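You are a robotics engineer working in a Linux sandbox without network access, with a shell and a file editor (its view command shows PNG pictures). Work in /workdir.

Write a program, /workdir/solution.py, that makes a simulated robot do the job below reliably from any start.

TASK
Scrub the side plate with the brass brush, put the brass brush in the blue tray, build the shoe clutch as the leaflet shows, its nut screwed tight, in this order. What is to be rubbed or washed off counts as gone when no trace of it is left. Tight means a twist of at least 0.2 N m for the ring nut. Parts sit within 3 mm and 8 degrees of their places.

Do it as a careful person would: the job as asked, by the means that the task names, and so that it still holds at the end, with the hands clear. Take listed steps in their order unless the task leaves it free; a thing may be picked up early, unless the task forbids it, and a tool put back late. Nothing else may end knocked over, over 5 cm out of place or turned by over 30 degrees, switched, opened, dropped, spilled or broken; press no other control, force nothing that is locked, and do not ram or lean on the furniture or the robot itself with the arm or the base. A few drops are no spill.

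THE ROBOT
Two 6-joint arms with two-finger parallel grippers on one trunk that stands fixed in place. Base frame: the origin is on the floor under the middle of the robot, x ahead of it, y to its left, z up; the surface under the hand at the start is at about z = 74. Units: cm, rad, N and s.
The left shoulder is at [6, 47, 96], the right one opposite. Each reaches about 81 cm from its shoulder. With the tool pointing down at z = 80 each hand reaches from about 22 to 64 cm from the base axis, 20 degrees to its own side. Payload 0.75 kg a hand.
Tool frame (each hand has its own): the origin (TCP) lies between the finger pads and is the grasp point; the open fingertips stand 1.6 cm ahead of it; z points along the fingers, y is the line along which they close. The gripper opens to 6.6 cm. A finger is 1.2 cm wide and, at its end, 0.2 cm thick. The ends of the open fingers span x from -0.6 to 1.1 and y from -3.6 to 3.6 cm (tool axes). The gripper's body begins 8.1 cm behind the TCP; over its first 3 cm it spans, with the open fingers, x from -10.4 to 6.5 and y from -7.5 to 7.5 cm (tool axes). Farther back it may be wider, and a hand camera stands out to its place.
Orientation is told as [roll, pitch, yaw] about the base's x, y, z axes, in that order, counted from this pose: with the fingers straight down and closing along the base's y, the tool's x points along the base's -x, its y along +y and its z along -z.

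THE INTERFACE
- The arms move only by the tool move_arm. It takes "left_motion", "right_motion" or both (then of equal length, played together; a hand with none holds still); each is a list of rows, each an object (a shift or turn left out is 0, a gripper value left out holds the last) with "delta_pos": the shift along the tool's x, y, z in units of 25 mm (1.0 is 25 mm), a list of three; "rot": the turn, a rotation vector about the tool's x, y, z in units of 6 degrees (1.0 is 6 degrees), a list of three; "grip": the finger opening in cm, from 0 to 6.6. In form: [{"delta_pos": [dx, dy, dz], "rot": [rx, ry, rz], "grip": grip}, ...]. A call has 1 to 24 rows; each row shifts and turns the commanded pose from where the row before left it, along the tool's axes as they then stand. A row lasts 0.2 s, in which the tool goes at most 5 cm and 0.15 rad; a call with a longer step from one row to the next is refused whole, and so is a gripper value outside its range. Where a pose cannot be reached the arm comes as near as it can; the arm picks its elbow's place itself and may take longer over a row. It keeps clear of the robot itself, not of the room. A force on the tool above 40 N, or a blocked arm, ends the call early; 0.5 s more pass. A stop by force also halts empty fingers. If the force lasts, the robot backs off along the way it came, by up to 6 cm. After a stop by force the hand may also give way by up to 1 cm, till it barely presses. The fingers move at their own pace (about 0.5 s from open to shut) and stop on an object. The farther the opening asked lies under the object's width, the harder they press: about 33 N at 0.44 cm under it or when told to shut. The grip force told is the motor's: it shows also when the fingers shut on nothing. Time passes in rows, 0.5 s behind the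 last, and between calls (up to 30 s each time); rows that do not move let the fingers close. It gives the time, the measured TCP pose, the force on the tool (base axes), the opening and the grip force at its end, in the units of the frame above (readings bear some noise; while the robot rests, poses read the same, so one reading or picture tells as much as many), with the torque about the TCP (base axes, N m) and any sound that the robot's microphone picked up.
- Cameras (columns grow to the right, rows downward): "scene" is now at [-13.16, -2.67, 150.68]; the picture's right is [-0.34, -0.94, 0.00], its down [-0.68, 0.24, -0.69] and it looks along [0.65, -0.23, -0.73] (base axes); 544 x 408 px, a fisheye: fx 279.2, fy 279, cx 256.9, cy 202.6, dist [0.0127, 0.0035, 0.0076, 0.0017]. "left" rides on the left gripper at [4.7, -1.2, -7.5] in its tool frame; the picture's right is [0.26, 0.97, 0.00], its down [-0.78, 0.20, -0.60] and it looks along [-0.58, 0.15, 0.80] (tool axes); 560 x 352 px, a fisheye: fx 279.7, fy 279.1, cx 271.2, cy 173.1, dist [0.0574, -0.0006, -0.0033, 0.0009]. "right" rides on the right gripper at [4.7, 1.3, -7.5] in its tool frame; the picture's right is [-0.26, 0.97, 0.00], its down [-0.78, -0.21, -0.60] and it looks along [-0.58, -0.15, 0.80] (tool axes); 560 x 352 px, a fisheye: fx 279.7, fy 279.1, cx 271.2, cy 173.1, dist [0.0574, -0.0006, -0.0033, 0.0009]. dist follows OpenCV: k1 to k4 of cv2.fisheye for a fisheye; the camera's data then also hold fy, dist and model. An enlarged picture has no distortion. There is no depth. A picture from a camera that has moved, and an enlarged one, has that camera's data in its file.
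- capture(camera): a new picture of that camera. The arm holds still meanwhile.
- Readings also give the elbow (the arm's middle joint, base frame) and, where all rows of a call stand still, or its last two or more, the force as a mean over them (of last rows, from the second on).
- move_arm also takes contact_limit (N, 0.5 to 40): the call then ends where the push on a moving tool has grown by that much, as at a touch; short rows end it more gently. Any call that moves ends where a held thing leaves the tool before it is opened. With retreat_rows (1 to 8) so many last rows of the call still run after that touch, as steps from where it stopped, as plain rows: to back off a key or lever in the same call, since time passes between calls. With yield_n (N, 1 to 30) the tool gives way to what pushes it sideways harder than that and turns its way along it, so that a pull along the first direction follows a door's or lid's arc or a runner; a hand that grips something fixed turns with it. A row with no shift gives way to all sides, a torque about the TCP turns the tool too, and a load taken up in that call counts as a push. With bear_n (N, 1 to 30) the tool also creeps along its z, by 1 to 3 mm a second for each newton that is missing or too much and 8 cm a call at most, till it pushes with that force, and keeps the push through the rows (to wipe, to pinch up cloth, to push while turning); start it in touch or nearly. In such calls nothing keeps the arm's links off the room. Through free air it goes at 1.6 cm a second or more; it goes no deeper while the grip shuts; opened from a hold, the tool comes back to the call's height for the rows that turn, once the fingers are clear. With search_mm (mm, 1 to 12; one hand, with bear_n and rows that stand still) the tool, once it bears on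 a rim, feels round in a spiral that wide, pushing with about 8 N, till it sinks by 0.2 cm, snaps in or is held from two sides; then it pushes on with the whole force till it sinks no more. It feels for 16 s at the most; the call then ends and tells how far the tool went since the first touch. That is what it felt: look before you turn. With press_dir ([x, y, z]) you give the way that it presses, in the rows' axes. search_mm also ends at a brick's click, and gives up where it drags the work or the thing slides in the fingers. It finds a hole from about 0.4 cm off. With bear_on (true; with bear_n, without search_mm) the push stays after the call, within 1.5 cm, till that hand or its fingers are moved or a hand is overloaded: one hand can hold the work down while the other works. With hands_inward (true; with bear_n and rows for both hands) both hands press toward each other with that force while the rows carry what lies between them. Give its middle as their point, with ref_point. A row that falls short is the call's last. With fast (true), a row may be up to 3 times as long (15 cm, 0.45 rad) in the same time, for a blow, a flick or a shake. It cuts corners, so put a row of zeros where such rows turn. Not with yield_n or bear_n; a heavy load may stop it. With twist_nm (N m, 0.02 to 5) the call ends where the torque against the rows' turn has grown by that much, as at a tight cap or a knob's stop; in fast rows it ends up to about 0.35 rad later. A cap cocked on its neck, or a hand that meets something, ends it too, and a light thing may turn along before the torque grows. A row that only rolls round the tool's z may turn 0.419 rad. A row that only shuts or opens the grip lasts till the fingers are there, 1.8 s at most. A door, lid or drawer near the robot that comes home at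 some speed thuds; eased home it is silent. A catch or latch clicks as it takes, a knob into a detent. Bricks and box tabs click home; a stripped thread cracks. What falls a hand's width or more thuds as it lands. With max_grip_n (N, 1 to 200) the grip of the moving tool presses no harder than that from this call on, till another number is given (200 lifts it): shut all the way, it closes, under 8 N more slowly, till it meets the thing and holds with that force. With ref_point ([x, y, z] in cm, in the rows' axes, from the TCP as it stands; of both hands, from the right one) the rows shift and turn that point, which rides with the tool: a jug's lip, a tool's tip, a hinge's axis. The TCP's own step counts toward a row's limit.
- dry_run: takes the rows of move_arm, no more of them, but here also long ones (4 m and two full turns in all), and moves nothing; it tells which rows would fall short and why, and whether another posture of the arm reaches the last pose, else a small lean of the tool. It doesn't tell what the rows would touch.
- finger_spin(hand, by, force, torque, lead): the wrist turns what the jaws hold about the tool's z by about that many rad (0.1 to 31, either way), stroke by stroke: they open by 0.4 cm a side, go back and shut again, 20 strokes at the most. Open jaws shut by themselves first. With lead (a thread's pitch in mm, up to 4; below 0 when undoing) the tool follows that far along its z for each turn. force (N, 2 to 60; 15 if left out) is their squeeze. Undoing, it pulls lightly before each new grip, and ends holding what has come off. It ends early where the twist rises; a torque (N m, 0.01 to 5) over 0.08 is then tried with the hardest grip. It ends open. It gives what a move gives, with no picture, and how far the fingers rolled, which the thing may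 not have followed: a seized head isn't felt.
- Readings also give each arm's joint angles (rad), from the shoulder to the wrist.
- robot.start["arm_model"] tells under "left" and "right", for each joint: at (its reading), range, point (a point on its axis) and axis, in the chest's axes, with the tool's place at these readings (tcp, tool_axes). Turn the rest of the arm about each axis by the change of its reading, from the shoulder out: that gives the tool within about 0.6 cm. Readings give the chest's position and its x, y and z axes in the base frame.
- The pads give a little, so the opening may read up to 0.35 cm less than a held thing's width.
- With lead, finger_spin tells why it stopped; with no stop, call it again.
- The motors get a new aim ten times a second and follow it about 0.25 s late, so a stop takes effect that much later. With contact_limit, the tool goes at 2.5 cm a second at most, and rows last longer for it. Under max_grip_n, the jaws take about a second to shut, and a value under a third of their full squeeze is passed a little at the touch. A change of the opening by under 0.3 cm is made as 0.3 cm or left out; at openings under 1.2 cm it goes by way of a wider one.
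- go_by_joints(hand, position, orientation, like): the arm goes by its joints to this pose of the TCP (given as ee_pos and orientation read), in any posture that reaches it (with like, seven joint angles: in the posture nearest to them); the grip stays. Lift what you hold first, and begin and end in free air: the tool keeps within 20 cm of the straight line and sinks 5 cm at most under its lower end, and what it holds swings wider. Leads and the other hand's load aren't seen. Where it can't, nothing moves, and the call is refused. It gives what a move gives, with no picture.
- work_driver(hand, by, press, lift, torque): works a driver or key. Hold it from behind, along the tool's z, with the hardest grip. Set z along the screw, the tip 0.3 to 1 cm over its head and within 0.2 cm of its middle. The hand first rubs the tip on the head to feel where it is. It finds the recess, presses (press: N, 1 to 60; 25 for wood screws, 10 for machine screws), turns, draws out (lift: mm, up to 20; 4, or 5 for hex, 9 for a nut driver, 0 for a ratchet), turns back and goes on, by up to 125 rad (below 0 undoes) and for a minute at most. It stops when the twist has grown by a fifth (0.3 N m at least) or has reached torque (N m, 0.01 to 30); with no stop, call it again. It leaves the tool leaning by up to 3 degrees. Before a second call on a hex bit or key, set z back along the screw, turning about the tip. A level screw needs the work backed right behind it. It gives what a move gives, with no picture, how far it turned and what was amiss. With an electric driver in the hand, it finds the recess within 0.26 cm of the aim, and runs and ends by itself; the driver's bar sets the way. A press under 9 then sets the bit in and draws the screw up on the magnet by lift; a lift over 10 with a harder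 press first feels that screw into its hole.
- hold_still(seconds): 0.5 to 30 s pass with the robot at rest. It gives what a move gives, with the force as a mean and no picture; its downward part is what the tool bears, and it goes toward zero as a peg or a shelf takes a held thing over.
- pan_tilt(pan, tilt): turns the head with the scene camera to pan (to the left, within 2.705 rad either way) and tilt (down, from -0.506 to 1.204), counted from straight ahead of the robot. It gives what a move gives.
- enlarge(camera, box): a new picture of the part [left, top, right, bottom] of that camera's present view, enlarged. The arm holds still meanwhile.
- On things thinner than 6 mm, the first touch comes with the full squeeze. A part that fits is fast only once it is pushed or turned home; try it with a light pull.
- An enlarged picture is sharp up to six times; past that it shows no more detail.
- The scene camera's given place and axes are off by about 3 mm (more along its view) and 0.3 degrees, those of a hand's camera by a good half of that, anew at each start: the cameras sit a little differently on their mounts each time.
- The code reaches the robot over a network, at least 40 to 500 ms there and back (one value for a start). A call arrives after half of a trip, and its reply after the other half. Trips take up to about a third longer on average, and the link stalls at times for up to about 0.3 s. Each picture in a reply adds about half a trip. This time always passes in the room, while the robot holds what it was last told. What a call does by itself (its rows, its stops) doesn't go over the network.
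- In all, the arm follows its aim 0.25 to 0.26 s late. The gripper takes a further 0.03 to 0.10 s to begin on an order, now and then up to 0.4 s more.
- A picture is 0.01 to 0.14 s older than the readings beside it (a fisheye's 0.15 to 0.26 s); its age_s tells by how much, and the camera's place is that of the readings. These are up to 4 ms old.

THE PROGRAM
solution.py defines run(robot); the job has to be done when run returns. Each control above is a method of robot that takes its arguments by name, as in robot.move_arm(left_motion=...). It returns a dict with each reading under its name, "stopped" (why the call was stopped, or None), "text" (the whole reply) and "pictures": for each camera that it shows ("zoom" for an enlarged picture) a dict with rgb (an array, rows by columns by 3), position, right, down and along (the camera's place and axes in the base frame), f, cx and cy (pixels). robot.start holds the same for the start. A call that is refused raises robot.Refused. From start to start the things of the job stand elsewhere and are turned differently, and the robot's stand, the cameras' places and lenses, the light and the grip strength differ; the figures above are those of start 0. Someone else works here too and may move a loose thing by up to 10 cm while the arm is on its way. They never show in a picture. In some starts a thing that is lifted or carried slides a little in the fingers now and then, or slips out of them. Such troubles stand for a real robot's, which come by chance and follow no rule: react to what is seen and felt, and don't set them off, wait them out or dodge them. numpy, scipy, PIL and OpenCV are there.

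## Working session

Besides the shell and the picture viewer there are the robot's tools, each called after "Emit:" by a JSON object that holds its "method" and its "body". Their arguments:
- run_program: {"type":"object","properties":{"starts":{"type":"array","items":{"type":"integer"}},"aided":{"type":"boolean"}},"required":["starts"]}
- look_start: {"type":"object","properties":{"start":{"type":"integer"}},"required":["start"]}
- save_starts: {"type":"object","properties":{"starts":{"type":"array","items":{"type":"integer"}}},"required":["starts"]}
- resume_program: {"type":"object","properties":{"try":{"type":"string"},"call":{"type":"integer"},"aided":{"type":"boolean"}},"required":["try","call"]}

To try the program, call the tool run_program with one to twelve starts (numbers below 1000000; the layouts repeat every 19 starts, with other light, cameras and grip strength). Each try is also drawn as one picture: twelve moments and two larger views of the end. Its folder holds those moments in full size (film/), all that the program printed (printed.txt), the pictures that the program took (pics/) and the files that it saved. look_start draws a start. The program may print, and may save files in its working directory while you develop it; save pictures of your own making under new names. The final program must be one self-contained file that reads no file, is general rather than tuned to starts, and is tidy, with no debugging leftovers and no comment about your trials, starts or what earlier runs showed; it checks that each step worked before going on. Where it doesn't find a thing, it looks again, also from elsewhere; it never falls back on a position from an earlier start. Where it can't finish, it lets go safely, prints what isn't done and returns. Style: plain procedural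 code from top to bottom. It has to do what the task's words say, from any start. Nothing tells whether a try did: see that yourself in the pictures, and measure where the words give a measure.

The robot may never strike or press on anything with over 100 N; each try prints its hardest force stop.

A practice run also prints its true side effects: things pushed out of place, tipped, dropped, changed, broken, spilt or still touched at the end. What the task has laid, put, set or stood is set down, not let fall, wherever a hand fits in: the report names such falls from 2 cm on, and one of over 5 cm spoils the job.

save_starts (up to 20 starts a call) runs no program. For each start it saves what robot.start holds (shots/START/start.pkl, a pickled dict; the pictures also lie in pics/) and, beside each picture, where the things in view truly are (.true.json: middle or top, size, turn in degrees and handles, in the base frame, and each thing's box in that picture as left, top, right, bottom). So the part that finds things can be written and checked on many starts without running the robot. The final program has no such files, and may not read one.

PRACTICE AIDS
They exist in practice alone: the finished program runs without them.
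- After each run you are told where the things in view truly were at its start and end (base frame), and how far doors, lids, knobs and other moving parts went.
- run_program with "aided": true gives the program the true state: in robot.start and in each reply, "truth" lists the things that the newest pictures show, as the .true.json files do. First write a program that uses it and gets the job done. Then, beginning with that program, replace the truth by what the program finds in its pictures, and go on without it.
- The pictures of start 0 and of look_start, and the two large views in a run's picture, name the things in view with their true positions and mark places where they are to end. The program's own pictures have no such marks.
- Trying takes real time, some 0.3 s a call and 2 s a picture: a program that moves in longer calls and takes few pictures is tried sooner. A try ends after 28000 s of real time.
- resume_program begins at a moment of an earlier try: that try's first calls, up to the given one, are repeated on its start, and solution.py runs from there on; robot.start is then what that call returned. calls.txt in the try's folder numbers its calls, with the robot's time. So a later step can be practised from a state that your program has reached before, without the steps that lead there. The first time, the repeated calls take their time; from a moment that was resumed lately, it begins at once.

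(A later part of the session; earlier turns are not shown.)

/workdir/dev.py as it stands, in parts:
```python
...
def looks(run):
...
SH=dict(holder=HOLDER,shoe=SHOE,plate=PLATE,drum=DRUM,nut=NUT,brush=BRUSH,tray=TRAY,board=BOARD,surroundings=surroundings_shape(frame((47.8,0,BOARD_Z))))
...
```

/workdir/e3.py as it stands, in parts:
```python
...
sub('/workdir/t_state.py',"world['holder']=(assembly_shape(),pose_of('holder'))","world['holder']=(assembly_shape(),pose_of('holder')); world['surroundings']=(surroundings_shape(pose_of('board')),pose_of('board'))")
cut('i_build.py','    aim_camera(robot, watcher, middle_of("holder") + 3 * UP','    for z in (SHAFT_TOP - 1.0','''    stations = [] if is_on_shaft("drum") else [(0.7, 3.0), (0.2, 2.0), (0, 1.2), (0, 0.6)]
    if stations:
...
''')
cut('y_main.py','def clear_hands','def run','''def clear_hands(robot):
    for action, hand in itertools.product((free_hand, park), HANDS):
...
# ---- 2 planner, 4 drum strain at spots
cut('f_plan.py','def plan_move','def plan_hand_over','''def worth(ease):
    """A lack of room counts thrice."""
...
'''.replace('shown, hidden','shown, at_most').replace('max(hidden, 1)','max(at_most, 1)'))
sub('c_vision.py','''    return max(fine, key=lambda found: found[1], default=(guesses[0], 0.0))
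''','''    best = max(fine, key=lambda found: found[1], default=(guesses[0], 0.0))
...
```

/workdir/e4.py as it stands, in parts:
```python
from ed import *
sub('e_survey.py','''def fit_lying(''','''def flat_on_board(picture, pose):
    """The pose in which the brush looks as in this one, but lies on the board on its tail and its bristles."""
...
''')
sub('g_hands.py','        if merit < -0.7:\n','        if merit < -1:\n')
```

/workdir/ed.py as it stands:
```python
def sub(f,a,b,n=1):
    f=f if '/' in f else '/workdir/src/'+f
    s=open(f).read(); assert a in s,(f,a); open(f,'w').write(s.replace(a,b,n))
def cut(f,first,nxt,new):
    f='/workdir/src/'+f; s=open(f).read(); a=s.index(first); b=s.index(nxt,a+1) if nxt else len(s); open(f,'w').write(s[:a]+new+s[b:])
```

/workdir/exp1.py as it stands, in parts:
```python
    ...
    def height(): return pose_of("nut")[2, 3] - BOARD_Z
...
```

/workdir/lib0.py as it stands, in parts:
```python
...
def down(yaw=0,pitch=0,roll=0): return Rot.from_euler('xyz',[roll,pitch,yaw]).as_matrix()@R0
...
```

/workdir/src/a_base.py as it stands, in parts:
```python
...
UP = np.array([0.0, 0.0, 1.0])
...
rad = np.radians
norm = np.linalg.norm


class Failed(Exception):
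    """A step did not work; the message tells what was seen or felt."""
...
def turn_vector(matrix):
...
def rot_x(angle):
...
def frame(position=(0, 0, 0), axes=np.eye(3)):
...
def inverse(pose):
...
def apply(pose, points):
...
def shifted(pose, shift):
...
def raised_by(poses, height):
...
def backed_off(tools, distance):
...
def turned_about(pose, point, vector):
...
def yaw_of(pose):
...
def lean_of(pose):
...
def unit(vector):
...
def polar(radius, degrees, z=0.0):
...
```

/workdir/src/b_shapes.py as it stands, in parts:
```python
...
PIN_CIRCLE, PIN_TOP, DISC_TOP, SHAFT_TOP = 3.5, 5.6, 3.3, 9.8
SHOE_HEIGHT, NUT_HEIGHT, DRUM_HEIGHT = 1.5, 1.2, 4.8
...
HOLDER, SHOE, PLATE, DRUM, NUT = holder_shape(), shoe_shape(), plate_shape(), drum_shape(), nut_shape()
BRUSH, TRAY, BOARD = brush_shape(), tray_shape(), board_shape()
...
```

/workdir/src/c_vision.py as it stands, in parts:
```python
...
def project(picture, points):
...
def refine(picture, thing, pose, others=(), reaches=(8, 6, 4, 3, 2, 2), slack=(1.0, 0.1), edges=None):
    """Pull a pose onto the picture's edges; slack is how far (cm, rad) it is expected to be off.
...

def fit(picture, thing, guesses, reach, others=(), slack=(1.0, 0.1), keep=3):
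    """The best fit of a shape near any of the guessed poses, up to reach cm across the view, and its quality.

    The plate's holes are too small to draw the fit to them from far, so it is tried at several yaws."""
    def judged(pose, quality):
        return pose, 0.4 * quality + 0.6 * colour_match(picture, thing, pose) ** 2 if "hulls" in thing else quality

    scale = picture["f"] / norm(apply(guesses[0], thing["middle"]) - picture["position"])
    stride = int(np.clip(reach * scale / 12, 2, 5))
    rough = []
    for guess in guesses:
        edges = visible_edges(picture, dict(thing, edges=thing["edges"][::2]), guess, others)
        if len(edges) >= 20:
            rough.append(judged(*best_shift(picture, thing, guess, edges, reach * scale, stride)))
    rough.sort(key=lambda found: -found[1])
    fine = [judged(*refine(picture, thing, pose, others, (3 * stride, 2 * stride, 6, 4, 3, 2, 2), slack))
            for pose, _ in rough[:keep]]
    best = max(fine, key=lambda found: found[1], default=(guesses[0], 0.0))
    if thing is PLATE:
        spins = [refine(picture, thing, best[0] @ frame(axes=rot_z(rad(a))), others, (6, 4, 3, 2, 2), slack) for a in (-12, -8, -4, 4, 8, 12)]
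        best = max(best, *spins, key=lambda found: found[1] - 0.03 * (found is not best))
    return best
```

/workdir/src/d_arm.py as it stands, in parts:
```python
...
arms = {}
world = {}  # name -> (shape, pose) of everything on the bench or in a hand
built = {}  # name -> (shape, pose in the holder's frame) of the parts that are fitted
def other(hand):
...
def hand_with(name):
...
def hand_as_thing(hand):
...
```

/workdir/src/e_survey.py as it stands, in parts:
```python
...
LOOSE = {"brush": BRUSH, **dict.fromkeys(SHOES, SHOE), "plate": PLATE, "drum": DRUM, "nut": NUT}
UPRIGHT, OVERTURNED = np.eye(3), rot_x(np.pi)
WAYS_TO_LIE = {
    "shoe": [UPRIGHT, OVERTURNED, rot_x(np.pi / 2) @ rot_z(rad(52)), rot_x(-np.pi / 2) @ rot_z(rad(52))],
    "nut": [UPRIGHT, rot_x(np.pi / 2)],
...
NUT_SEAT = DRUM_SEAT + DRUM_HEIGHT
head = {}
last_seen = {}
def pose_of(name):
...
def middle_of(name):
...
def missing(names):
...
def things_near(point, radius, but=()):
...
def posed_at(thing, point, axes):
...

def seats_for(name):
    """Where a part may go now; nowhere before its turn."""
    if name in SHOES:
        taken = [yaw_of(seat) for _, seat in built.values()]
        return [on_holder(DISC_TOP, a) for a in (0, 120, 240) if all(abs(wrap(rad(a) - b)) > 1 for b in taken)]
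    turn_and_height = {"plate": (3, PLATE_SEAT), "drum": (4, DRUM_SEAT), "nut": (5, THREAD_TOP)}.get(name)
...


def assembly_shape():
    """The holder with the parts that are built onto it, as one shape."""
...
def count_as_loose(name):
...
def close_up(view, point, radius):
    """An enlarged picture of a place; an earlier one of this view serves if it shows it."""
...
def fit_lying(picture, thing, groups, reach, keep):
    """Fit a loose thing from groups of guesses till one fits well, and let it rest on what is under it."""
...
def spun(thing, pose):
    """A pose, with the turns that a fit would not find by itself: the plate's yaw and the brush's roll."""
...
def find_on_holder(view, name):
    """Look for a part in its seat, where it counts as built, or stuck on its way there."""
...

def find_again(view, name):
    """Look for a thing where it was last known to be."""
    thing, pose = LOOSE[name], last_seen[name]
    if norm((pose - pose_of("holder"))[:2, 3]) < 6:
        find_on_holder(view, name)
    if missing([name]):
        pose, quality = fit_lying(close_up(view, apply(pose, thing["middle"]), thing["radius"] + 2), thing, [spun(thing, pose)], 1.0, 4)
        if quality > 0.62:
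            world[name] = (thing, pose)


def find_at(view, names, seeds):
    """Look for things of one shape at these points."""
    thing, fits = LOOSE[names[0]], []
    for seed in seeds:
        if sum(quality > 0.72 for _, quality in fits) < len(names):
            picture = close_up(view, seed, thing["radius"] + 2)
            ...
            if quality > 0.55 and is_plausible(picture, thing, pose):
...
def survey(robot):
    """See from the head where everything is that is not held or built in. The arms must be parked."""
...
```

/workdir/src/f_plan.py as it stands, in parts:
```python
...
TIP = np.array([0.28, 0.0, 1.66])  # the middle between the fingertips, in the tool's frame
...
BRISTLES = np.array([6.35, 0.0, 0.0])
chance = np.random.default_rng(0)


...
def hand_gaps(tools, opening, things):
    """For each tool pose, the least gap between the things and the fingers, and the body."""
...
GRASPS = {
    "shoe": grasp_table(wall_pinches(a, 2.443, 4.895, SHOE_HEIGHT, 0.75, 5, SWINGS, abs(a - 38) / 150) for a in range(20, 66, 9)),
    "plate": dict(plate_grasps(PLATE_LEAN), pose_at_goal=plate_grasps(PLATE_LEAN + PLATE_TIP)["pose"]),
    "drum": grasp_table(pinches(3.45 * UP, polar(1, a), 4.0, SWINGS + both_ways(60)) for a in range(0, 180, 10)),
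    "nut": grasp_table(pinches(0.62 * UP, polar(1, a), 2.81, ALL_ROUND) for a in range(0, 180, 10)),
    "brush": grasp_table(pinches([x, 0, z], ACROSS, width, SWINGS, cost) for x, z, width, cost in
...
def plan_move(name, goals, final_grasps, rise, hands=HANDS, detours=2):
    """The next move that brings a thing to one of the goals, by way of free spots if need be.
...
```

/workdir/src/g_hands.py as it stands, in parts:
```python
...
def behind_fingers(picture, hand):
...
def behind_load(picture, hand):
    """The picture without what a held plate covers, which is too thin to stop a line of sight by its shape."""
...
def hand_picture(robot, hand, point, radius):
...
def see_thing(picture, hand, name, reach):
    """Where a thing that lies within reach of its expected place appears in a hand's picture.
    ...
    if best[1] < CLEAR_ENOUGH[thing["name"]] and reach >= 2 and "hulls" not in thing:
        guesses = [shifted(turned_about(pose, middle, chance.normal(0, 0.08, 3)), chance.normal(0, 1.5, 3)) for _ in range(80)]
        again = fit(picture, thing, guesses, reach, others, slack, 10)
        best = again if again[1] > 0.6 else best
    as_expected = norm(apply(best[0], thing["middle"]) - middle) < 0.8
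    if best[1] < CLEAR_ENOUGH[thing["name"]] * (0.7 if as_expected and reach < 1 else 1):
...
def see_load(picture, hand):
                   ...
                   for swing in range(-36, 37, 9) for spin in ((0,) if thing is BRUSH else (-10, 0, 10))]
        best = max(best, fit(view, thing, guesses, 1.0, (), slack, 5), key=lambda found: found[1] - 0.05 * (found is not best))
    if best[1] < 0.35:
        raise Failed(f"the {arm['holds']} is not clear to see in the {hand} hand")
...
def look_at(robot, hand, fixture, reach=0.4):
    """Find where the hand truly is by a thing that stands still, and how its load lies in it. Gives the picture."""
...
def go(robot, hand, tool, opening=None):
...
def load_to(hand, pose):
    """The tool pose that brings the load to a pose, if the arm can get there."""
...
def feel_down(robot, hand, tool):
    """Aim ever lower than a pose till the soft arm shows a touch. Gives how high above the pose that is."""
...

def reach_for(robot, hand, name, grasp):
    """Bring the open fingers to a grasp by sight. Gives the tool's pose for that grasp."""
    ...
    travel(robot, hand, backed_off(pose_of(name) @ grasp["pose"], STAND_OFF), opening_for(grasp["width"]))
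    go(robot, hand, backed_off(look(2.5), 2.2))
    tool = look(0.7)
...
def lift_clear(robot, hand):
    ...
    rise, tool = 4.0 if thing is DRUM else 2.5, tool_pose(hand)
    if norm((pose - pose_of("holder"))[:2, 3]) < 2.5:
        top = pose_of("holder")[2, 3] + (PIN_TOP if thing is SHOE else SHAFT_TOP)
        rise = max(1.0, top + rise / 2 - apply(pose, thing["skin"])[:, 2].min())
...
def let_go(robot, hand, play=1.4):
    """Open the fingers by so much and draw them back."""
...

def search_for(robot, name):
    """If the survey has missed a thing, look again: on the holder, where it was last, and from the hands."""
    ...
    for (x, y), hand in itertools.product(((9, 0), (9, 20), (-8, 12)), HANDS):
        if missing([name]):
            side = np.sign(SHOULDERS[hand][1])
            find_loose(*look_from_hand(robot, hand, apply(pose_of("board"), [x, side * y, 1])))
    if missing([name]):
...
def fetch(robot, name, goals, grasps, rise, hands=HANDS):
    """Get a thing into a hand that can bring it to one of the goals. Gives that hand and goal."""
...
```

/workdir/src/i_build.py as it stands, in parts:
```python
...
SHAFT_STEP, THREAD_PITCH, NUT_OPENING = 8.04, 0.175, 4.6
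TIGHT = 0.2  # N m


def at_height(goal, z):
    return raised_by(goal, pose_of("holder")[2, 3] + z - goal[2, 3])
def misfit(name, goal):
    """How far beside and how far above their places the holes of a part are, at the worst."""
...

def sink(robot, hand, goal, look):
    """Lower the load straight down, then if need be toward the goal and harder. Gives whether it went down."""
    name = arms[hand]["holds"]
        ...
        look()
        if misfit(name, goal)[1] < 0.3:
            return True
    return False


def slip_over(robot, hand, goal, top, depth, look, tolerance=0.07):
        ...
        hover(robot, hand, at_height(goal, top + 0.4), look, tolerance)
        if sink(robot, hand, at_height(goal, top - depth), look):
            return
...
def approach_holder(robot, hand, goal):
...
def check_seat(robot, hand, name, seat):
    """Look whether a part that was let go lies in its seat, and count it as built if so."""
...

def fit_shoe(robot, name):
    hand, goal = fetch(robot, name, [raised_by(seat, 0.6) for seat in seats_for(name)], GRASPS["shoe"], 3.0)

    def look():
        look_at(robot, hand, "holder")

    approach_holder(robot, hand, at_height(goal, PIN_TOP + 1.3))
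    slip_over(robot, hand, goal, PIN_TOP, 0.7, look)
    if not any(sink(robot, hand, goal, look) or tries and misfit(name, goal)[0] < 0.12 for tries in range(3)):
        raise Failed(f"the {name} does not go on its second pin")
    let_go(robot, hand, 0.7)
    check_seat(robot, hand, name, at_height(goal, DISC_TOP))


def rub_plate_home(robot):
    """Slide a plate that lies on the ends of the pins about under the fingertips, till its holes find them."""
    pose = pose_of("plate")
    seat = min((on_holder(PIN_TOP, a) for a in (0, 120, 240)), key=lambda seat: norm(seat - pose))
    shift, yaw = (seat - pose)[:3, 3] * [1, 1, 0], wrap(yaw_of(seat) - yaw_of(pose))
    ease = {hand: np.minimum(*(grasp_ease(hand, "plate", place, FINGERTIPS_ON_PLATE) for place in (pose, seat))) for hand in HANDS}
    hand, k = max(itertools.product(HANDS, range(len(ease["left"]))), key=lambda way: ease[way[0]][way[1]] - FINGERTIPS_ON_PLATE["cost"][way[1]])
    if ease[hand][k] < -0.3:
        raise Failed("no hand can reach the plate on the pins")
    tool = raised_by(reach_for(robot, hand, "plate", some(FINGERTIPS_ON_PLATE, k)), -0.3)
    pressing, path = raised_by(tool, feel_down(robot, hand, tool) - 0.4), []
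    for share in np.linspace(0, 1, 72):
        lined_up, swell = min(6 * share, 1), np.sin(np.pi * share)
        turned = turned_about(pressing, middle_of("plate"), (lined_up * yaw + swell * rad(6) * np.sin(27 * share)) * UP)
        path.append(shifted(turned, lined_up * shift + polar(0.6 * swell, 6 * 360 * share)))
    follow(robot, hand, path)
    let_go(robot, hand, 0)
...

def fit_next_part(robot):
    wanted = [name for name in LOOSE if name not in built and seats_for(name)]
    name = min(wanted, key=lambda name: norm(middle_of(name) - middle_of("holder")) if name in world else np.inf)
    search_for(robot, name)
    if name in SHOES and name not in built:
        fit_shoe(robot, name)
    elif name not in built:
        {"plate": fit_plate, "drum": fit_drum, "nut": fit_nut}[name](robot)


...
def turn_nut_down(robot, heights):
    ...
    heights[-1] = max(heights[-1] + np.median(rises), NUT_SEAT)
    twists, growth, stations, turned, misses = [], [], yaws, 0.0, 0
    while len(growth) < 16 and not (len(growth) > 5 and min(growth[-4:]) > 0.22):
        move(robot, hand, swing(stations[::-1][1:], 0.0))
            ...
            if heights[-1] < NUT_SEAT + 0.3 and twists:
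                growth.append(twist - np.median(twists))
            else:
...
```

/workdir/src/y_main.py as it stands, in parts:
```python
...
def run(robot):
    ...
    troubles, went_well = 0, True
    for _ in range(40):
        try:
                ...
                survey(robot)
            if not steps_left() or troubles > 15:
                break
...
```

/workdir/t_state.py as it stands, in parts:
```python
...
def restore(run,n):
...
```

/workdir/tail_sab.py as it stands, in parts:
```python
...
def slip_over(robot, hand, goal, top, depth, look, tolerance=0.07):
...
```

```bash
cd /workdir; python3 - <<'E'
from ed import *
sub('g_hands.py','''        best = max(best, fit(view, thing, guesses, 1.0, (), slack, 5), key=lambda found: found[1] - 0.05 * (found is not best))
    if best[1] < 0.35:''','''        best = better_of(best, fit(view, thing, guesses, 1.0, (), slack, 5))
    for spread in (0.3, 1, 1, 1.8, 1):
        if best[1] < 0.7 and thing is not BRUSH:
            guesses = scattered(arm["in_hand"], TIP, spread * np.array([0.05, 0.2, 0.12]), spread * np.array([0.5, 0.1, 0.5]))
            best = better_of(best, fit(view, thing, guesses, 0.6, (), slack, 16))
    if best[1] < 0.35:''')
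sub('c_vision.py','''def fit(picture, thing, guesses, reach,''','''def scattered(pose, point, turns, shifts):
    """Guesses around a pose, turned about a point and shifted by chance with these spreads."""
    return [shifted(turned_about(pose, point, chance.normal(0, turns, 3)), chance.normal(0, shifts, 3)) for _ in range(120)]


def better_of(first, second, margin=0.04):
    """Of two fits (pose, quality), the second only if it is clearly better."""
    return second if second[1] > first[1] + margin else first


def fit(picture, thing, guesses, reach,''')
sub('c_vision.py','''        best = max(best, *spins, key=lambda found: found[1] - 0.03 * (found is not best))''','''        best = better_of(best, max(spins, key=lambda found: found[1]), 0.03)''')
sub('g_hands.py','''        guesses = [shifted(turned_about(pose, middle, chance.normal(0, 0.08, 3)), chance.normal(0, 1.5, 3)) for _ in range(80)]
        again = fit(picture, thing, guesses, reach, others, slack, 10)''','''        again = fit(picture, thing, scattered(pose, middle, 0.08, 1.5), reach, others, slack, 10)''')
sub('f_plan.py','chance = np.random.default_rng(0)\n','')
sub('a_base.py','norm = np.linalg.norm\n','norm = np.linalg.norm\nchance = np.random.default_rng(0)\n')
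E
cat > t_see2.py <<'E'
"""replay fits of standing things with a wider local search"""
from t_state import *
want=sys.argv[1]; good=float(sys.argv[2]); Q=[]; n=0
for run in sys.argv[3:]:
    L=looks(run)
    for k in sorted(L):
        r=L[k]; h=r['camera']
        if h=='scene': continue
        st=r['state']; a=st['arms'][h]
        if a['holds'] and st['world'][a['holds']][0]==want: continue
        fs=[(q,p) for nm,p,q in r['fits'] if nm==want]
        if not fs or len(r['fits'])>6: continue
        q0,p0=max(fs,key=lambda f:f[0]); Q.append(q0)
        if q0>=good: continue
        world.clear(); built.clear(); arms.clear(); arms.update(st['arms'])
        built.update({k:(SH[t],p) for k,(t,p) in st['built'].items()})
        world.update({k:(SH[t],p) for k,(t,p) in st['world'].items()}); world['holder']=(assembly_shape(),pose_of('holder'))
        names=[x for x in world if world[x][0]['name']==want]
        if not names: continue
        name=min(names,key=lambda x:norm(pose_of(x)-p0)); thing=world[name][0]; mid=apply(p0,thing['middle'])
        pic=behind_load(behind_fingers(r['pic'],h),h)
        others=things_near(middle_of(name),thing['radius'],but=[name,'board','surroundings'])+[hand_as_thing(other(h))]
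        slack=(1.0,0.005) if a['holds']=='plate' else (1.0,0.1); t=time.time()
        base=refine(pic,thing,p0,others,(3,2,2),slack)
        p,q=fit(pic,thing,scattered(p0,mid,0.002 if a['holds']=='plate' else 0.05,0.45)[:60],0.5,others,slack,10); n+=1
        if q>base[1]+0.05: print(run[4:],k,a['holds'],f"{q0:.2f} {base[1]:.2f} -> {q:.2f}",'d',apply(p,thing['middle'])-mid,'r',np.degrees(turn_vector(p@inverse(p0))).round(0),f"{time.time()-t:.1f}s",flush=True)
print(want,len(Q),np.percentile(Q,[1,5,25,50,75]),n)
E
(python3 t_see2.py holder 0.62 $(cd runs; ls -d 017_*) 2>&1 | cut -c1-130 | tail -30) & (for p in shoe nut plate drum; do python3 t_see2.py $p 0.7 $(cd runs; ls -d 017_*) 2>&1 | cut -c1-130 | tail -14; done); wait
```

```text
start78 178 None 0.35 0.33 -> 0.71 d [-0.59 -0.33  0.94] r [ 2. -5.  3.] 0.3s
start81 213 None 0.37 0.38 -> 0.47 d [-0.14 -0.43 -0.25] r [-7. -1.  3.] 0.5s
start85 316 None 0.49 0.49 -> 0.88 d [0.4  0.6  0.03] r [  1.  -0. -13.] 0.5s
shoe 260 [0.41 0.7  0.83 0.88 0.91] 13
start77 574 None 0.61 0.56 -> 0.63 d [ 0.19  0.03 -0.07] r [-0. -0. -2.] 0.6s
start77 581 None 0.63 0.58 -> 0.66 d [ 0.24  0.03 -0.11] r [-1. -0. -1.] 0.6s
start77 596 None 0.63 0.57 -> 0.63 d [ 0.19  0.03 -0.08] r [-0. -1. -3.] 0.5s
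start77 601 None 0.58 0.56 -> 0.61 d [ 0.19  0.1  -0.07] r [ 1. -1.  1.] 0.6s
start77 606 None 0.68 0.60 -> 0.68 d [ 0.04  0.01 -0.01] r [ 0.  0. -1.] 0.6s
start81 749 None 0.65 0.66 -> 0.72 d [ 0.   -0.03  0.01] r [-0. -0. -9.] 0.5s
start81 796 None 0.66 0.67 -> 0.73 d [ 0.   -0.01  0.  ] r [-0. -0.  3.] 0.6s
start81 842 None 0.67 0.66 -> 0.72 d [-0.  0. -0.] r [ 0. -0.  1.] 0.6s
start87 344 None 0.69 0.69 -> 0.77 d [ 1.08 -0.35  0.11] r [-1.  7. -5.] 0.6s
start87 491 None 0.65 0.62 -> 0.69 d [ 0.    0.01 -0.  ] r [ 0. -0.  4.] 0.5s
start90 516 None 0.65 0.58 -> 0.65 d [ 0.03  0.01 -0.01] r [-0. -0.  1.] 0.5s
start90 521 None 0.62 0.57 -> 0.62 d [ 0.01  0.   -0.  ] r [-0. -0. -7.] 0.5s
start93 681 None 0.62 0.58 -> 0.75 d [ 0.19  0.04 -0.07] r [-0. -1.  1.] 0.5s
nut 368 [0.61 0.63 0.7  0.76 0.82] 91
start87 105 brush 0.69 0.69 -> 0.83 d [-0.01 -0.01 -0.01] r [ -0.  -0. -14.] 0.5s
start90 45 brush 0.68 0.68 -> 0.78 d [-0.07 -0.04 -0.07] r [ 0. -0.  1.] 0.7s
start92 42 brush 0.68 0.69 -> 0.80 d [-0.03  0.04 -0.26] r [-1.  3.  1.] 0.7s
plate 350 [0.68 0.73 0.78 0.82 0.85] 8
start93 395 None 0.47 0.47 -> 0.68 d [-0.17 -0.21  0.04] r [-0.  1.  1.] 0.4s
drum 139 [0.6  0.7  0.79 0.86 0.88] 7
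start77 269 None 0.36 0.35 -> 0.45 d [-0.13  0.34  0.8 ] r [-0.  0. -3.] 2.5s
start77 445 None 0.62 0.61 -> 0.71 d [-0.03 -0.01 -0.02] r [ 1. -1.  2.] 2.4s
start78 354 None 0.28 0.27 -> 0.46 d [-0.06  0.43  0.75] r [ 0. -0.  2.] 2.5s
start78 376 None 0.32 0.31 -> 0.41 d [ 0.64 -0.74  0.77] r [ 0. -0. -0.] 3.0s
start81 374 None 0.24 0.24 -> 0.45 d [-0.32  0.1   0.3 ] r [0. 1. 4.] 2.7s
start81 399 None 0.21 0.22 -> 0.32 d [-0.1  -0.16 -0.04] r [-2.  2. -0.] 2.8s
start81 420 None 0.22 0.23 -> 0.31 d [ 0.45 -0.01 -0.19] r [ 2. -3. -4.] 3.0s
start90 363 nut 0.52 0.44 -> 0.53 d [-0.   -0.12 -0.77] r [1. 1. 1.] 1.9s
start92 355 None 0.27 0.26 -> 0.47 d [-0.14  0.36  0.83] r [-0.  0. -1.] 2.3s
start92 379 None 0.23 0.24 -> 0.53 d [0.18 0.16 0.14] r [-2.  7. -6.] 2.6s
start92 400 None 0.20 0.21 -> 0.33 d [ 0.28  0.04 -0.55] r [0. 1. 2.] 2.8s
start92 446 None 0.19 0.19 -> 0.27 d [0.18 0.24 0.31] r [ 1.  2. -6.] 2.9s
start92 490 None 0.22 0.25 -> 0.35 d [-0.01 -0.07  0.02] r [ 2. -0. -0.] 2.8s
start92 553 None 0.14 0.14 -> 0.32 d [-0.03  0.43 -0.02] r [ 0. -0.  0.] 2.9s
start92 575 None 0.21 0.22 -> 0.30 d [0.19 0.33 0.41] r [-1.  3. -6.] 2.9s
start92 596 None 0.21 0.21 -> 0.42 d [0.2  0.85 0.2 ] r [ 1.  6. -2.] 2.8s
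start92 619 None 0.15 0.16 -> 0.27 d [ 0.12  0.14 -0.31] r [-1. -0. -0.] 2.7s
start92 661 None 0.19 0.19 -> 0.33 d [0.   0.36 0.57] r [2. 5. 2.] 2.8s
start93 490 None 0.58 0.58 -> 0.64 d [-0.07 -0.06  0.02] r [ 1. -0.  2.] 1.7s
holder 1171 [0.24 0.54 0.69 0.74 0.79] 127
```

```bash
cd /workdir; cat > t_mir.py <<'E'
"""own vs mirrored fit of a lying shoe, in the first hand look and from the head"""
from t_state import *
import re
MIR=turned_about(np.eye(4),0.75*UP,polar(np.pi,37.46))
for run in sys.argv[1:]:
    L=looks(run); log=open(f'runs/{run}/log.txt').read(); out=[]
    for m in re.finditer(r'\[(\d+) \d+\] (?:reach_for|take) (\w+) (shoe \d)\n',log):
        if 'take' in m[0] and 'reach_for' in log: continue
        n,h,name=int(m[1]),m[2],m[3]; ks=[k for k in sorted(L) if k>n and L[k]['camera']==h][:1]
        for k in ks:
            r=L[k]; st=r['state']
            fs=[(q,p) for nm,p,q in r['fits'] if nm=='shoe']
            if not fs or name not in st['world']: continue
            world.clear(); built.clear(); arms.clear(); arms.update(st['arms'])
            built.update({k:(SH[t],p) for k,(t,p) in st['built'].items()})
            world.update({k:(SH[t],p) for k,(t,p) in st['world'].items()}); world['holder']=(assembly_shape(),pose_of('holder'))
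            q0,p0=max(fs,key=lambda f:f[0]); mid=apply(p0,SHOE['middle'])
            pic=behind_fingers(r['pic'],h); others=things_near(mid,3.8,but=[name,'board','surroundings'])+[hand_as_thing(other(h))]
            qs=[fit(pic,SHOE,scattered(p,mid,0.04,0.2)[:30],0.4,others,(1,0.1),6)[1] for p in (p0,p0@MIR)]
            t=min([t for t in r['truth'] if 'shoe' in t['name'] and 'centre' in t],key=lambda t:norm(np.array(t['centre'])-mid),default={})
            out.append(f"{k}:{qs[0]:.2f}/{qs[1]:.2f}"+(f"(L{np.degrees(lean_of(p0)):.0f} T{t.get('tilt')})" if abs(np.degrees(lean_of(p0))-t.get('tilt',0))>30 or qs[1]>qs[0]-.03 else ""))
    print(run[4:],*out,flush=True)
E
(python3 t_mir.py $(cd runs; ls -d 017_*)) & (python3 t_mir.py $(cd runs; ls -d 016_*) > /tmp/m16.txt); wait; cat /tmp/m16.txt
```

```text
start77 139:0.89/0.68 171:0.88/0.70 201:0.90/0.67 217:0.94/0.76
start78 139:0.86/0.68 178:0.36/0.39(L11 T0) 189:0.93/0.69 206:0.86/0.66 226:0.84/0.63 242:0.90/0.72 281:0.92/0.69 298:0.88/0.69
start79 127:0.86/0.70 144:0.94/0.78 175:0.94/0.77 208:0.49/0.43 249:0.68/0.71(L90 T90) 265:0.83/0.81(L91 T90) 277:0.70/0.68(L93 T90) 289:0.76/0.73 309:0.82/0.63 377:0.74/0.86(L1 T180) 393:0.78/0.91(L1 T180) 457:0.75/0.89(L1 T180) 531:0.73/0.87(L1 T180) 593:0.76/0.91(L1 T180) 657:0.76/0.94(L2 T180) 673:0.69/0.83(L1 T180)
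start81 178:0.87/0.72 213:0.48/0.43 224:0.88/0.65 239:0.91/0.69 274:0.93/0.69 290:0.91/0.71
start82 152:0.85/0.71 188:0.87/0.63 204:0.87/0.71 239:0.88/0.69 255:0.85/0.75
start83 144:0.92/0.72 182:0.90/0.73 269:0.86/0.67 306:0.89/0.68 326:0.91/0.75
start85 215:0.92/0.70 235:0.90/0.73 273:0.93/0.72 327:0.95/0.74
start87 143:0.84/0.68 172:0.91/0.72 205:0.90/0.69 221:0.89/0.69 234:0.91/0.70
start90 166:0.82/0.63 197:0.85/0.68 229:0.91/0.68 246:0.91/0.75
start92 140:0.85/0.70 216:0.78/0.66 252:0.84/0.64 270:0.85/0.68 303:0.83/0.70
start93 143:0.78/0.60 184:0.85/0.67 203:0.84/0.66 243:0.84/0.64 259:0.83/0.70
start94 138:0.89/0.74 175:0.90/0.72 238:0.91/0.71 269:0.83/0.59 286:0.90/0.73
start57 145:0.89/0.69 181:0.84/0.70 219:0.86/0.66 235:0.91/0.74
start60 122:0.87/0.69 141:0.93/0.76 172:0.94/0.74 189:0.94/0.73 226:0.87/0.71
start61 151:0.84/0.70 176:0.89/0.74 197:0.87/0.71 213:0.89/0.72 254:0.80/0.65
start63 155:0.88/0.69 189:0.89/0.67 205:0.90/0.70 242:0.91/0.73 258:0.84/0.72 308:0.84/0.74
start64 184:0.92/0.73 218:0.89/0.71 250:0.87/0.65 266:0.85/0.72 312:0.89/0.74
start65 293:0.53/0.49 305:0.84/0.68 342:0.81/0.66 375:0.86/0.68
start66 185:0.90/0.69 218:0.90/0.69 218:0.90/0.69 238:0.88/0.72 278:0.91/0.70 309:0.85/0.68 325:0.88/0.72
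start67 152:0.94/0.72 184:0.88/0.70 224:0.79/0.65
start69 219:0.79/0.64 251:0.84/0.67 267:0.88/0.77 304:0.79/0.64 320:0.91/0.74
start70 231:0.84/0.69 264:0.88/0.70 280:0.92/0.72 313:0.90/0.68 330:0.92/0.74
start72 201:0.94/0.73 261:0.92/0.75 283:0.85/0.62 303:0.92/0.72 357:0.88/0.69 373:0.91/0.75
start74 155:0.69/0.64 167:0.83/0.66 206:0.85/0.66 246:0.92/0.63 262:0.88/0.67
```

```bash
cd /workdir; python3 - <<'E'
from ed import *
# --- local search for weak fits of small parts
sub('g_hands.py','''    as_expected = norm(''','''    if best[1] < 0.6 and thing["name"] in ("shoe", "nut", "drum"):
        best = better_of(best, fit(picture, thing, scattered(best[0], middle, 0.08, 0.45), 0.5, others, slack, 12), 0.1)
    as_expected = norm(''')
# --- shoe: which way up, and how high on the holder
sub('g_hands.py','''def reach_for(robot, hand, name, grasp):''','''def check_lie(robot, hand, name):
    """From the head, a shoe looks much the same either way up, and how high a part lies on the holder is unsure."""
    (thing, expected), by_holder = world[name], False
    with contextlib.suppress(Failed):
        by_holder = is_by_holder(thing, expected) and bool(look_at(robot, hand, "holder", 2.5))
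    picture = hand_picture(robot, hand, middle_of(name), thing["radius"] + 3.5)
    seen = see_thing(picture, hand, name, 2.5)
    middle, overturned = apply(seen, thing["middle"]), False
    if thing is SHOE:
        others = things_near(middle, 4, but=[name, "board", "surroundings"])
        same, mirrored = (fit(picture, SHOE, scattered(pose, middle, 0.04, 0.2), 0.4, others, keep=6) for pose in (seen, seen @ SHOE_MIRROR))
        overturned = mirrored[1] > max(same[1], 0.65) + 0.07
        seen = mirrored[0] if overturned else same[0]
    if overturned or by_holder and abs(middle - middle_of(name))[2] > 0.8:
        world[name] = (thing, posed_at(thing, middle if by_holder else middle_of(name), seen[:3, :3]))
        raise Failed(f"the {name} lies otherwise than it seemed from the head")


def reach_for(robot, hand, name, grasp):''')
sub('g_hands.py','''    go(robot, hand, backed_off(look(2.5), 2.2))''','''    if not hand_with(name) and (thing is SHOE or thing is NUT and is_by_holder(*world[name])):
        check_lie(robot, hand, name)
    go(robot, hand, backed_off(look(2.5), 2.2))''')
sub('g_hands.py','''    if norm((pose - pose_of("holder"))[:2, 3]) < 2.5:
        top =''','''    if thing is not BRUSH and is_by_holder(thing, pose):
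        top =''')
sub('e_survey.py','''def seats_for(name):''','''def is_by_holder(thing, pose):
    return norm((apply(pose, thing["middle"]) - middle_of("holder"))[:2]) < 7


def seats_for(name):''')
sub('e_survey.py','''UPRIGHT, OVERTURNED = np.eye(3), rot_x(np.pi)
''','''UPRIGHT, OVERTURNED = np.eye(3), rot_x(np.pi)
SHOE_MIRROR = turned_about(frame(), SHOE_HEIGHT / 2 * UP, polar(np.pi, 37.46))  # overturned, its body fills the same room
''')
cut('e_survey.py','def find_again(view, name):','def find_at(','''def find_again(view, name):
    """Look for a thing where it was last known to be. If it has stayed so on the holder, it keeps its height."""
    thing, pose = LOOSE[name], last_seen[name]
    middle = apply(pose, thing["middle"])
    if is_by_holder(thing, pose):
        find_on_holder(view, name)
    if missing([name]):
        picture = close_up(view, middle, thing["radius"] + 2)
        found, quality = fit_lying(picture, thing, [spun(thing, pose)], 1.0, 4)
        sight, change = unit(middle - picture["position"]), middle - apply(found, thing["middle"]) if quality else O
        has_stayed = is_by_holder(thing, pose) and norm(np.cross(sight, change)) < 0.5
        if quality > 0.62:
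            world[name] = (thing, shifted(found, has_stayed * (change @ sight) * sight))


''')
# --- fitting the shoe
sub('i_build.py','''def sink(robot, hand, goal, look):
    """Lower the load straight down, then if need be toward the goal and harder. Gives whether it went down."""''','''def sink(robot, hand, goal, look, in_line=np.inf):
    """Lower the load straight down, then if need be, and if it is so nearly in line, toward the goal and harder.

    Gives whether it went down."""''')
sub('i_build.py','''        if misfit(name, goal)[1] < 0.3:
            return True
    return False
''','''        beside, above = misfit(name, goal)
        if above < 0.3 or beside > in_line:
            break
    return above < 0.3
''')
sub('i_build.py','''at_height(goal, top - depth), look):''','''at_height(goal, top - depth), look, 0.2):''')
cut('i_build.py','def fit_shoe(robot, name):','def rub_plate_home','''def fit_shoe(robot, name):
    hand, goal = fetch(robot, name, [raised_by(seat, 0.6) for seat in seats_for(name)], GRASPS["shoe"], 3.0)

    def finger_room():
        return hand_gaps(load_to(hand, goal)[None], arms[hand]["width"], [(HOLDER, pose_of("holder"))])[0][0]

    def look():
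        look_at(robot, hand, "holder")
        if misfit(name, goal)[1] > 0.5 and finger_room() < -0.22:
            raise Failed(f"the {name} has slid so that a finger would meet the shaft")

    def would_drop_home():
        return misfit(name, goal)[0] < 0.12 and finger_room() > -0.12

    approach_holder(robot, hand, at_height(goal, PIN_TOP + 1.3))
    slip_over(robot, hand, goal, PIN_TOP, 0.7, look)
    if not any(sink(robot, hand, goal, look) or tries and would_drop_home() for tries in range(3)):
        raise Failed(f"the {name} does not go on its second pin")
    let_go(robot, hand, 0.7)
    check_seat(robot, hand, name, at_height(goal, DISC_TOP))


''')
# --- rubbing the plate home
sub('i_build.py','''    pressing, path = raised_by(tool, feel_down(robot, hand, tool) - 0.4), []
    for share in np.linspace(0, 1, 72):
        lined_up, swell = min(6 * share, 1), np.sin(np.pi * share)
        turned = turned_about(pressing, middle_of("plate"), (lined_up * yaw + swell * rad(6) * np.sin(27 * share)) * UP)
        path.append(shifted(turned, lined_up * shift + polar(0.6 * swell, 6 * 360 * share)))''','''    pressing, path = raised_by(tool, feel_down(robot, hand, tool) - 0.4), []
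    widest = min(0.6 + 0.4 * sum(len(arm["tried"]) for arm in arms.values()) / 2, 1.6)
    for share in np.linspace(0, 1, 72):
        lined_up, sway = min(6 * share, 1), widest * np.sin(np.pi * share)
        turned = turned_about(pressing, middle_of("plate"), (lined_up * yaw + sway * rad(8) * np.sin(27 * share)) * UP)
        path.append(shifted(turned, lined_up * shift + polar(sway, 6 * 360 * share)))''')
sub('i_build.py','''widest = min(0.6 + 0.4 * sum(len(arm["tried"]) for arm in arms.values()) / 2, 1.6)''','''widest = min(0.3 * sum(len(arm["tried"]) for arm in arms.values()), 1.6)''')
# --- a missing shoe that was on the holder comes first
cut('i_build.py','def fit_next_part(robot):','    search_for(robot, name)','''def fit_next_part(robot):
    """The shoe nearest to the holder comes first, and before that one that was lost from sight there."""
    def distance(name):
        if name in world:
            return norm(middle_of(name) - middle_of("holder"))
        return 0 if name in last_seen and is_by_holder(LOOSE[name], last_seen[name]) else np.inf

    name = min((name for name in LOOSE if name not in built and seats_for(name)), key=distance)
''')
sub('g_hands.py','''    if missing([name]):
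        raise Failed(f"the {name} is nowhere to be seen")''','''    if missing([name]):
        last_seen.pop(name, None)
        raise Failed(f"the {name} is nowhere to be seen")''')
# --- the nut
sub('i_build.py','''TIGHT = 0.2  # N m
''','''TIGHT = 0.2  # N m
PAD_FRICTION = 0.3  # N m; at about this twist the pads slip on the nut, and may ride off it
twists, growth = [], []  # the twist of each stroke while the nut runs free, and how much more it is near its seat
''')
sub('i_build.py','''    twists, growth, stations, turned, misses = [], [], yaws, 0.0, 0
''','''    stations, turned, misses = yaws, 0.0, 0
''')
sub('i_build.py','''                growth.append(twist - np.median(twists))''','''                has_ridden_off = arm["width"] < 2 and heights[-2] < NUT_SEAT + 0.15
                growth.append(PAD_FRICTION if has_ridden_off else twist - np.median(twists))''')
sub('y_main.py','for _ in range(40):','for _ in range(60):')
sub('y_main.py','troubles > 15','troubles > 25')
E
grep -n "tried" src/*.py; cat tail_sab.py
```

```text
src/c_vision.py:200:    The plate's holes are too small to draw the fit to them from far, so it is tried at several yaws."""
src/d_arm.py:110:        arms[hand] = dict(twist=np.eye(3), offset=np.zeros(3), holds=None, tried=[], stop="", calibration=0.5,
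src/f_plan.py:151:    A pose of the tool that has been tried in vain counts for less."""
src/f_plan.py:162:    for tried in arms[hand]["tried"]:
src/f_plan.py:163:        change = inverse(tried) @ tools
src/g_hands.py:160:    arm["tried"].append(pose_of(name) @ grasp["pose"])
src/g_hands.py:357:            arms[hand]["tried"].append(pose @ grasp["pose"])
src/i_build.py:109:    widest = min(0.3 * sum(len(arm["tried"]) for arm in arms.values()), 1.6)
src/y_main.py:47:                arm["tried"].clear()
_slip_over = slip_over; _SAB = [False]
def slip_over(robot, hand, goal, top, depth, look, tolerance=0.07):
    if arms[hand]["holds"] == "plate" and _SAB[0]:
        _SAB[0] = False; r = np.random.default_rng(int(robot.start["left_ee_pos"][1] * 100) % 1000)
        out = unit((apply(goal @ inverse(arms[hand]["in_hand"]), TIP) - goal[:3, 3]) * [1, 1, 0]); a, d = r.choice([-1, 1]) * r.uniform(6, 16), r.uniform(0, 0.5)
        say("SABOTAGE", a, d)
        return hover(robot, hand, at_height(shifted(turned_about(goal, goal[:3, 3], rad(a) * UP), d * out), top + 0.3), look, 0.3)
    return _slip_over(robot, hand, goal, top, depth, look, tolerance)
def before(robot): _SAB[0] = int(round(robot.start["left_ee_pos"][0] * 100)) % 2 == 0
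```

```bash
cd /workdir; python3 - <<'E'
from ed import *
sub('i_build.py','''widest = min(0.3 * sum(len(arm["tried"]) for arm in arms.values()), 1.6)''','''widest = np.clip(0.3 * sum(len(arm["tried"]) for arm in arms.values()), 0.9, 1.6)''')
sub('i_build.py','''under the fingertips, till its holes find them."""''','''under the fingertips, wider at each try, till its holes find them."""''')
E
cat t_resurvey.py | head -40; grep -n "FAILED STEP\|-> survey" runs/017_start85/log.txt | cut -c1-420 | sed -n 5,14p
```

```text
"""replay the recorded surveys of runs with the present code; report what differs from the truth"""
from dev import *
import dev,os
KEY=dict(plate='side plate',tray='blue tray',shoe='clutch shoe',brush='brass brush')
def setstate(s):
    world.clear(); built.clear()
    for n,(t,p) in s['world'].items(): world[n]=(SH[t],p)
    for n,(t,p) in s['built'].items(): built[n]=(SH[t],p)
    if 'holder' in world: world['holder']=(assembly_shape(),pose_of('holder'))
    for h in HANDS: arms[h]=dict(s['arms'][h])
ims=[]
for run in sys.argv[1:]:
    L=looks(run); ns=list(L); last_seen.clear(); seen=set()
    for j,n in enumerate(ns):
        r=L[n]
        if r['camera']!='scene' or r['pic']['f']>700: 
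            if r['camera']!='scene':
                for nm,(t,p) in r['state']['world'].items():
                    if nm in LOOSE: last_seen[nm]=p
            continue
        pics=[r['pic']]
        for m in ns[j+1:]:
            if L[m]['camera']!='scene' or L[m]['pic']['f']<=700: break
            pics.append(L[m]['pic'])
        setstate(r['state']); head['lens']=None
        def z(robot,camera,lens,point,radius):
            if radius>40: return pics[0]
            return min(pics,key=lambda p:np.abs(project(p,point)-272).max() if p is not pics[0] else 272-radius*p['f']/100*.8)
        dev.zoom=z
        try: survey(None)
        except Failed as e: print(run[4:],n,'FAILED',e); continue
        out=[]
        for nm,(th,pose) in world.items():
            if nm not in LOOSE: continue
            last_seen[nm]=pose
            cen=apply(pose,dict(shoe=(2.4,1.8,.75),drum=(0,0,2.4),brush=(0,0,1.6)).get(th['name'],th['middle']))
            c=[t for t in r['truth'] if KEY.get(th['name'],th['name']) in t['name'] and 'centre' in t and 'goal' not in t['name'] and 'board' not in t['name']]
            if not c: out.append(nm+' ?'); continue
            t=min(c,key=lambda t:norm(cen-t['centre'])); d=cen-t['centre']; dt=np.degrees(lean_of(pose))-t['tilt']
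            if norm(d[:2])>1.5 or abs(d[2])>.6 or abs(dt)>6: out.append(f"{nm} d{d.round(1)} t{dt:.0f}")
420:[271 432]    -> survey {'board': ([47.8, -7.0, 75.2], 0), 'holder': ([53.3, -6.9, 79.2], 0), 'tray': ([54.5, 15.8, 76.1], 0), 'brush': ([54.5, 15.7, 77.1], 6), 'shoe 1': ([36.0, -20.9, 76.0], 1), 'shoe 2': ([33.4, -30.0, 76.0], 1), 'plate': ([38.1, 7.6, 76.7], 0), 'drum': ([49.7, -22.1, 77.9], 0), 'nut': ([48.9, 3.4, 75.8], 3)} cpu1.3
532:[316 484] FAILED STEP fit_next_part Failed('the shoe 1 is not where it was seen')
544:[325 491]    -> survey {'board': ([47.8, -7.0, 75.2], 0), 'holder': ([53.4, -6.8, 79.2], 0), 'tray': ([54.6, 15.8, 76.1], 0), 'brush': ([54.5, 15.7, 77.1], 7), 'shoe 2': ([33.5, -29.9, 76.0], 1), 'plate': ([38.1, 7.6, 76.7], 0), 'drum': ([49.8, -22.1, 77.9], 0), 'nut': ([49.0, 3.4, 75.9], 2)} cpu1.5
732:[398 578] FAILED STEP fit_next_part Failed('the shoe 2 is not where it was seen')
749:[406 585]    -> survey {'board': ([47.8, -7.0, 75.2], 0), 'holder': ([53.6, -6.7, 79.2], 0), 'tray': ([54.6, 15.9, 76.1], 0), 'brush': ([54.6, 15.8, 77.1], 7), 'plate': ([38.2, 7.7, 76.7], 0), 'drum': ([49.9, -22.0, 77.9], 0), 'nut': ([49.1, 3.5, 75.8], 3)} cpu2.0
762:[407 585] FAILED STEP fit_next_part Failed('no hand can take the shoe 1 where it is to go')
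776:[412 585]    -> survey {'board': ([47.8, -7.0, 75.2], 0), 'holder': ([53.6, -6.7, 79.2], 0), 'tray': ([54.6, 15.9, 76.1], 0), 'brush': ([54.6, 15.8, 77.1], 7), 'shoe 1': ([51.5, -5.2, 79.3], 2), 'shoe 2': ([51.2, -5.9, 79.3], 1), 'plate': ([38.2, 7.7, 76.7], 0), 'drum': ([49.9, -22.0, 77.9], 0), 'nut': ([49.1, 3.5, 75.8], 2)} cpu1.9
784:[412 585] FAILED STEP fit_next_part Failed('no hand can take the shoe 1 where it is to go')
798:[417 585]    -> survey {'board': ([47.8, -7.0, 75.2], 0), 'holder': ([53.6, -6.7, 79.2], 0), 'tray': ([54.6, 15.9, 76.1], 0), 'brush': ([54.6, 15.8, 77.1], 7), 'shoe 1': ([51.5, -5.2, 79.3], 2), 'shoe 2': ([51.2, -5.8, 79.3], 2), 'plate': ([38.2, 7.7, 76.7], 0), 'drum': ([49.9, -22.0, 77.9], 0), 'nut': ([49.1, 3.5, 75.8], 2)} cpu1.9
806:[417 585] FAILED STEP fit_next_part Failed('no hand can take the shoe 2 where it is to go')
```

```bash
cd /workdir; cat > t.py <<'E'
from t_state import *
import dev
def tr(r,key='shoe'): return [(t['centre'],t['yaw'],t['tilt']) for t in r['truth'] if key in t['name'] and 'centre' in t and 'goal' not in t['name'] and 'board' not in t['name']]
def head_pics(L,a,b):
    pics=[L[k]['pic'] for k in L if a<=k<=b and L[k]['camera']=='scene']
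    def z(robot,camera,lens,point,radius):
        if radius>40: return pics[0]
        return min(pics[1:],key=lambda p:np.abs(project(p,point)-272).max())
    return z
def cen(n): return apply(pose_of(n),(2.4,1.8,.75)).round(1),round(np.degrees(lean_of(pose_of(n)))),round(np.degrees(yaw_of(pose_of(n))))
# 85: swung shoe
L=restore('017_start85',316); h=L[316]['camera']; print(h,list(world),list(built))
dev.zoom=lambda *a: L[316]['pic']; arms[h]['lens']=L[316]['pic']
seat=pose_of('holder')@built['shoe 1'][1]; count_as_loose('shoe 1')
try: check_seat(None,h,'shoe 1',seat)
except Failed as e: print(e)
print(cen('shoe 1'),tr(L[316]))
dev.zoom=head_pics(L,319,325); head['lens']=None; survey(None); print(cen('shoe 1') if 'shoe 1' in world else None)
for a in arms.values(): a.update(twist=np.eye(3),offset=np.zeros(3))
m=plan_move('shoe 1',[raised_by(s,.6) for s in seats_for('shoe 1')],GRASPS['shoe'],3.0); print(m[0],m[1],m[4])
# 79: on its side on the disc
L=restore('017_start79',208); h=L[208]['camera']; dev.zoom=lambda *a: L[208]['pic']; arms[h]['lens']=L[208]['pic']
print(cen('shoe 1'),tr(L[208]))
try: check_lie(None,h,'shoe 1'); print('ok')
except Failed as e: print(e)
print(cen('shoe 1'),arms[h]['offset'])
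dev.zoom=head_pics(L,199,206); survey(None); print(cen('shoe 1') if 'shoe 1' in world else None)
for k in (377,393):
    L=restore('017_start79',k); h=L[k]['camera']; dev.zoom=lambda *a: L[k]['pic']; arms[h]['lens']=L[k]['pic']
    try: check_lie(None,h,'shoe 1'); print('ok')
    except Failed as e: print(e)
    print(cen('shoe 1'),tr(L[k]))
E
python3 t.py
```

```text
right ['board', 'surroundings', 'holder', 'tray', 'brush', 'shoe 2', 'plate', 'drum', 'nut'] ['shoe 3', 'shoe 1']
the shoe 1 lies 1.2 cm beside and 1.4 cm above its seat
(array([50. , -5.4, 80.5]), 6, 102) [([50.2, -5.2, 80.5], 101.0, 6), ([53.9, -9.8, 79.2], -121.0, 0), ([33.5, -30.3, 75.9], 38.0, 0), ([77.4, -3.0, 87.3], -86.0, 0)]
(array([50.1, -5.2, 80.7]), 8, 102)
0.900851427391177 right True
(array([57.9,  3.6, 78.5]), 90, 152) [([50.6, 9.1, 79.2], 119.0, 0), ([55.4, 4.3, 80.3], 153.0, 90), ([30.9, -14.1, 75.7], 92.0, 21), ([80.6, 11.3, 87.3], -98.0, 0)]
the shoe 1 is not where it was seen
(array([57.9,  3.6, 78.5]), 90, 152) [ 0.42 -0.94 -0.17]
(array([57.9,  3.6, 78.5]), 90, 151)
the shoe 1 lies otherwise than it seemed from the head
(array([55.4, -0.6, 76. ]), 179, 124) [([47.9, 11.5, 79.2], 121.0, 0), ([55.0, 0.2, 75.9], 125.0, 180), ([51.2, 7.4, 79.2], -118.0, 0), ([80.6, 11.3, 87.3], -98.0, 0)]
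the shoe 1 lies otherwise than it seemed from the head
(array([47.8, -2.3, 76. ]), 179, 121) [([47.9, 11.5, 79.2], 121.0, 0), ([47.8, -1.6, 75.9], 121.0, 180), ([51.2, 7.4, 79.2], -118.0, 0), ([80.6, 11.3, 87.3], -98.0, 0)]
```

```bash
cd /workdir; python3 - <<'E'
from ed import *
cut('g_hands.py','def check_lie(robot, hand, name):','def reach_for(','''def check_lie(robot, hand, name):
    """From the head, a shoe looks much the same either way up, and how high a part lies on the holder is unsure."""
    (thing, expected), middle, by_holder = world[name], middle_of(name), False
    with contextlib.suppress(Failed):
        by_holder = is_by_holder(thing, expected) and bool(look_at(robot, hand, "holder", 2.5))
    picture = hand_picture(robot, hand, middle, thing["radius"] + 4)
    others = things_near(middle, 5, but=[name, "board", "surroundings"])
    if by_holder:
        slides = np.arange(-4, 4.1, 0.4)[:, None] * unit(middle - head["lens"]["position"])
        seen = fit(picture, thing, [shifted(expected, slide) for slide in slides], 0.8, others, keep=8)[0]
    else:
        seen = see_thing(picture, hand, name, 2.5)
    point = apply(seen, thing["middle"])
    same, mirrored = (fit(picture, thing, scattered(pose, point, 0.05, 0.25), 0.4, others, keep=8)
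                      for pose in (seen, seen @ SHOE_MIRROR if thing is SHOE else seen))
    seen, quality = better_of(same, mirrored, 0.07)
    if quality > 0.62 and (seen is mirrored[0] or by_holder and abs(point - middle)[2] > 0.8):
        world[name] = (thing, seen if by_holder else posed_at(thing, middle, seen[:3, :3]))
        raise Failed(f"the {name} lies otherwise than it seemed from the head")


''')
E
sed -i "s/^L=restore('017_start79',208);/L=restore('017_start79',208); head['lens']=L[206]['pic'] if 206 in L and L[206]['camera']=='scene' else L[201]['pic'];/" t.py; sed -i "s/^for k in (377,393):/show('017_start79',[202,208],fits=False)\nfor k in (377,393):/" t.py; python3 t.py 2>&1 | tail -8
```

```text
(array([57.9,  3.6, 78.5]), 90, 152) [([50.6, 9.1, 79.2], 119.0, 0), ([55.4, 4.3, 80.3], 153.0, 90), ([30.9, -14.1, 75.7], 92.0, 21), ([80.6, 11.3, 87.3], -98.0, 0)]
the shoe 1 lies otherwise than it seemed from the head
(array([55.5,  3.9, 80.1]), 91, 151) [ 0.42 -0.94 -0.17]
(array([55.9,  3.6, 80.4]), 90, 152)
the shoe 1 lies otherwise than it seemed from the head
(array([55.4, -0.6, 76. ]), 179, 124) [([47.9, 11.5, 79.2], 121.0, 0), ([55.0, 0.2, 75.9], 125.0, 180), ([51.2, 7.4, 79.2], -118.0, 0), ([80.6, 11.3, 87.3], -98.0, 0)]
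the shoe 1 lies otherwise than it seemed from the head
(array([47.8, -2.3, 76. ]), 179, 121) [([47.9, 11.5, 79.2], 121.0, 0), ([47.8, -1.6, 75.9], 121.0, 180), ([51.2, 7.4, 79.2], -118.0, 0), ([80.6, 11.3, 87.3], -98.0, 0)]
```

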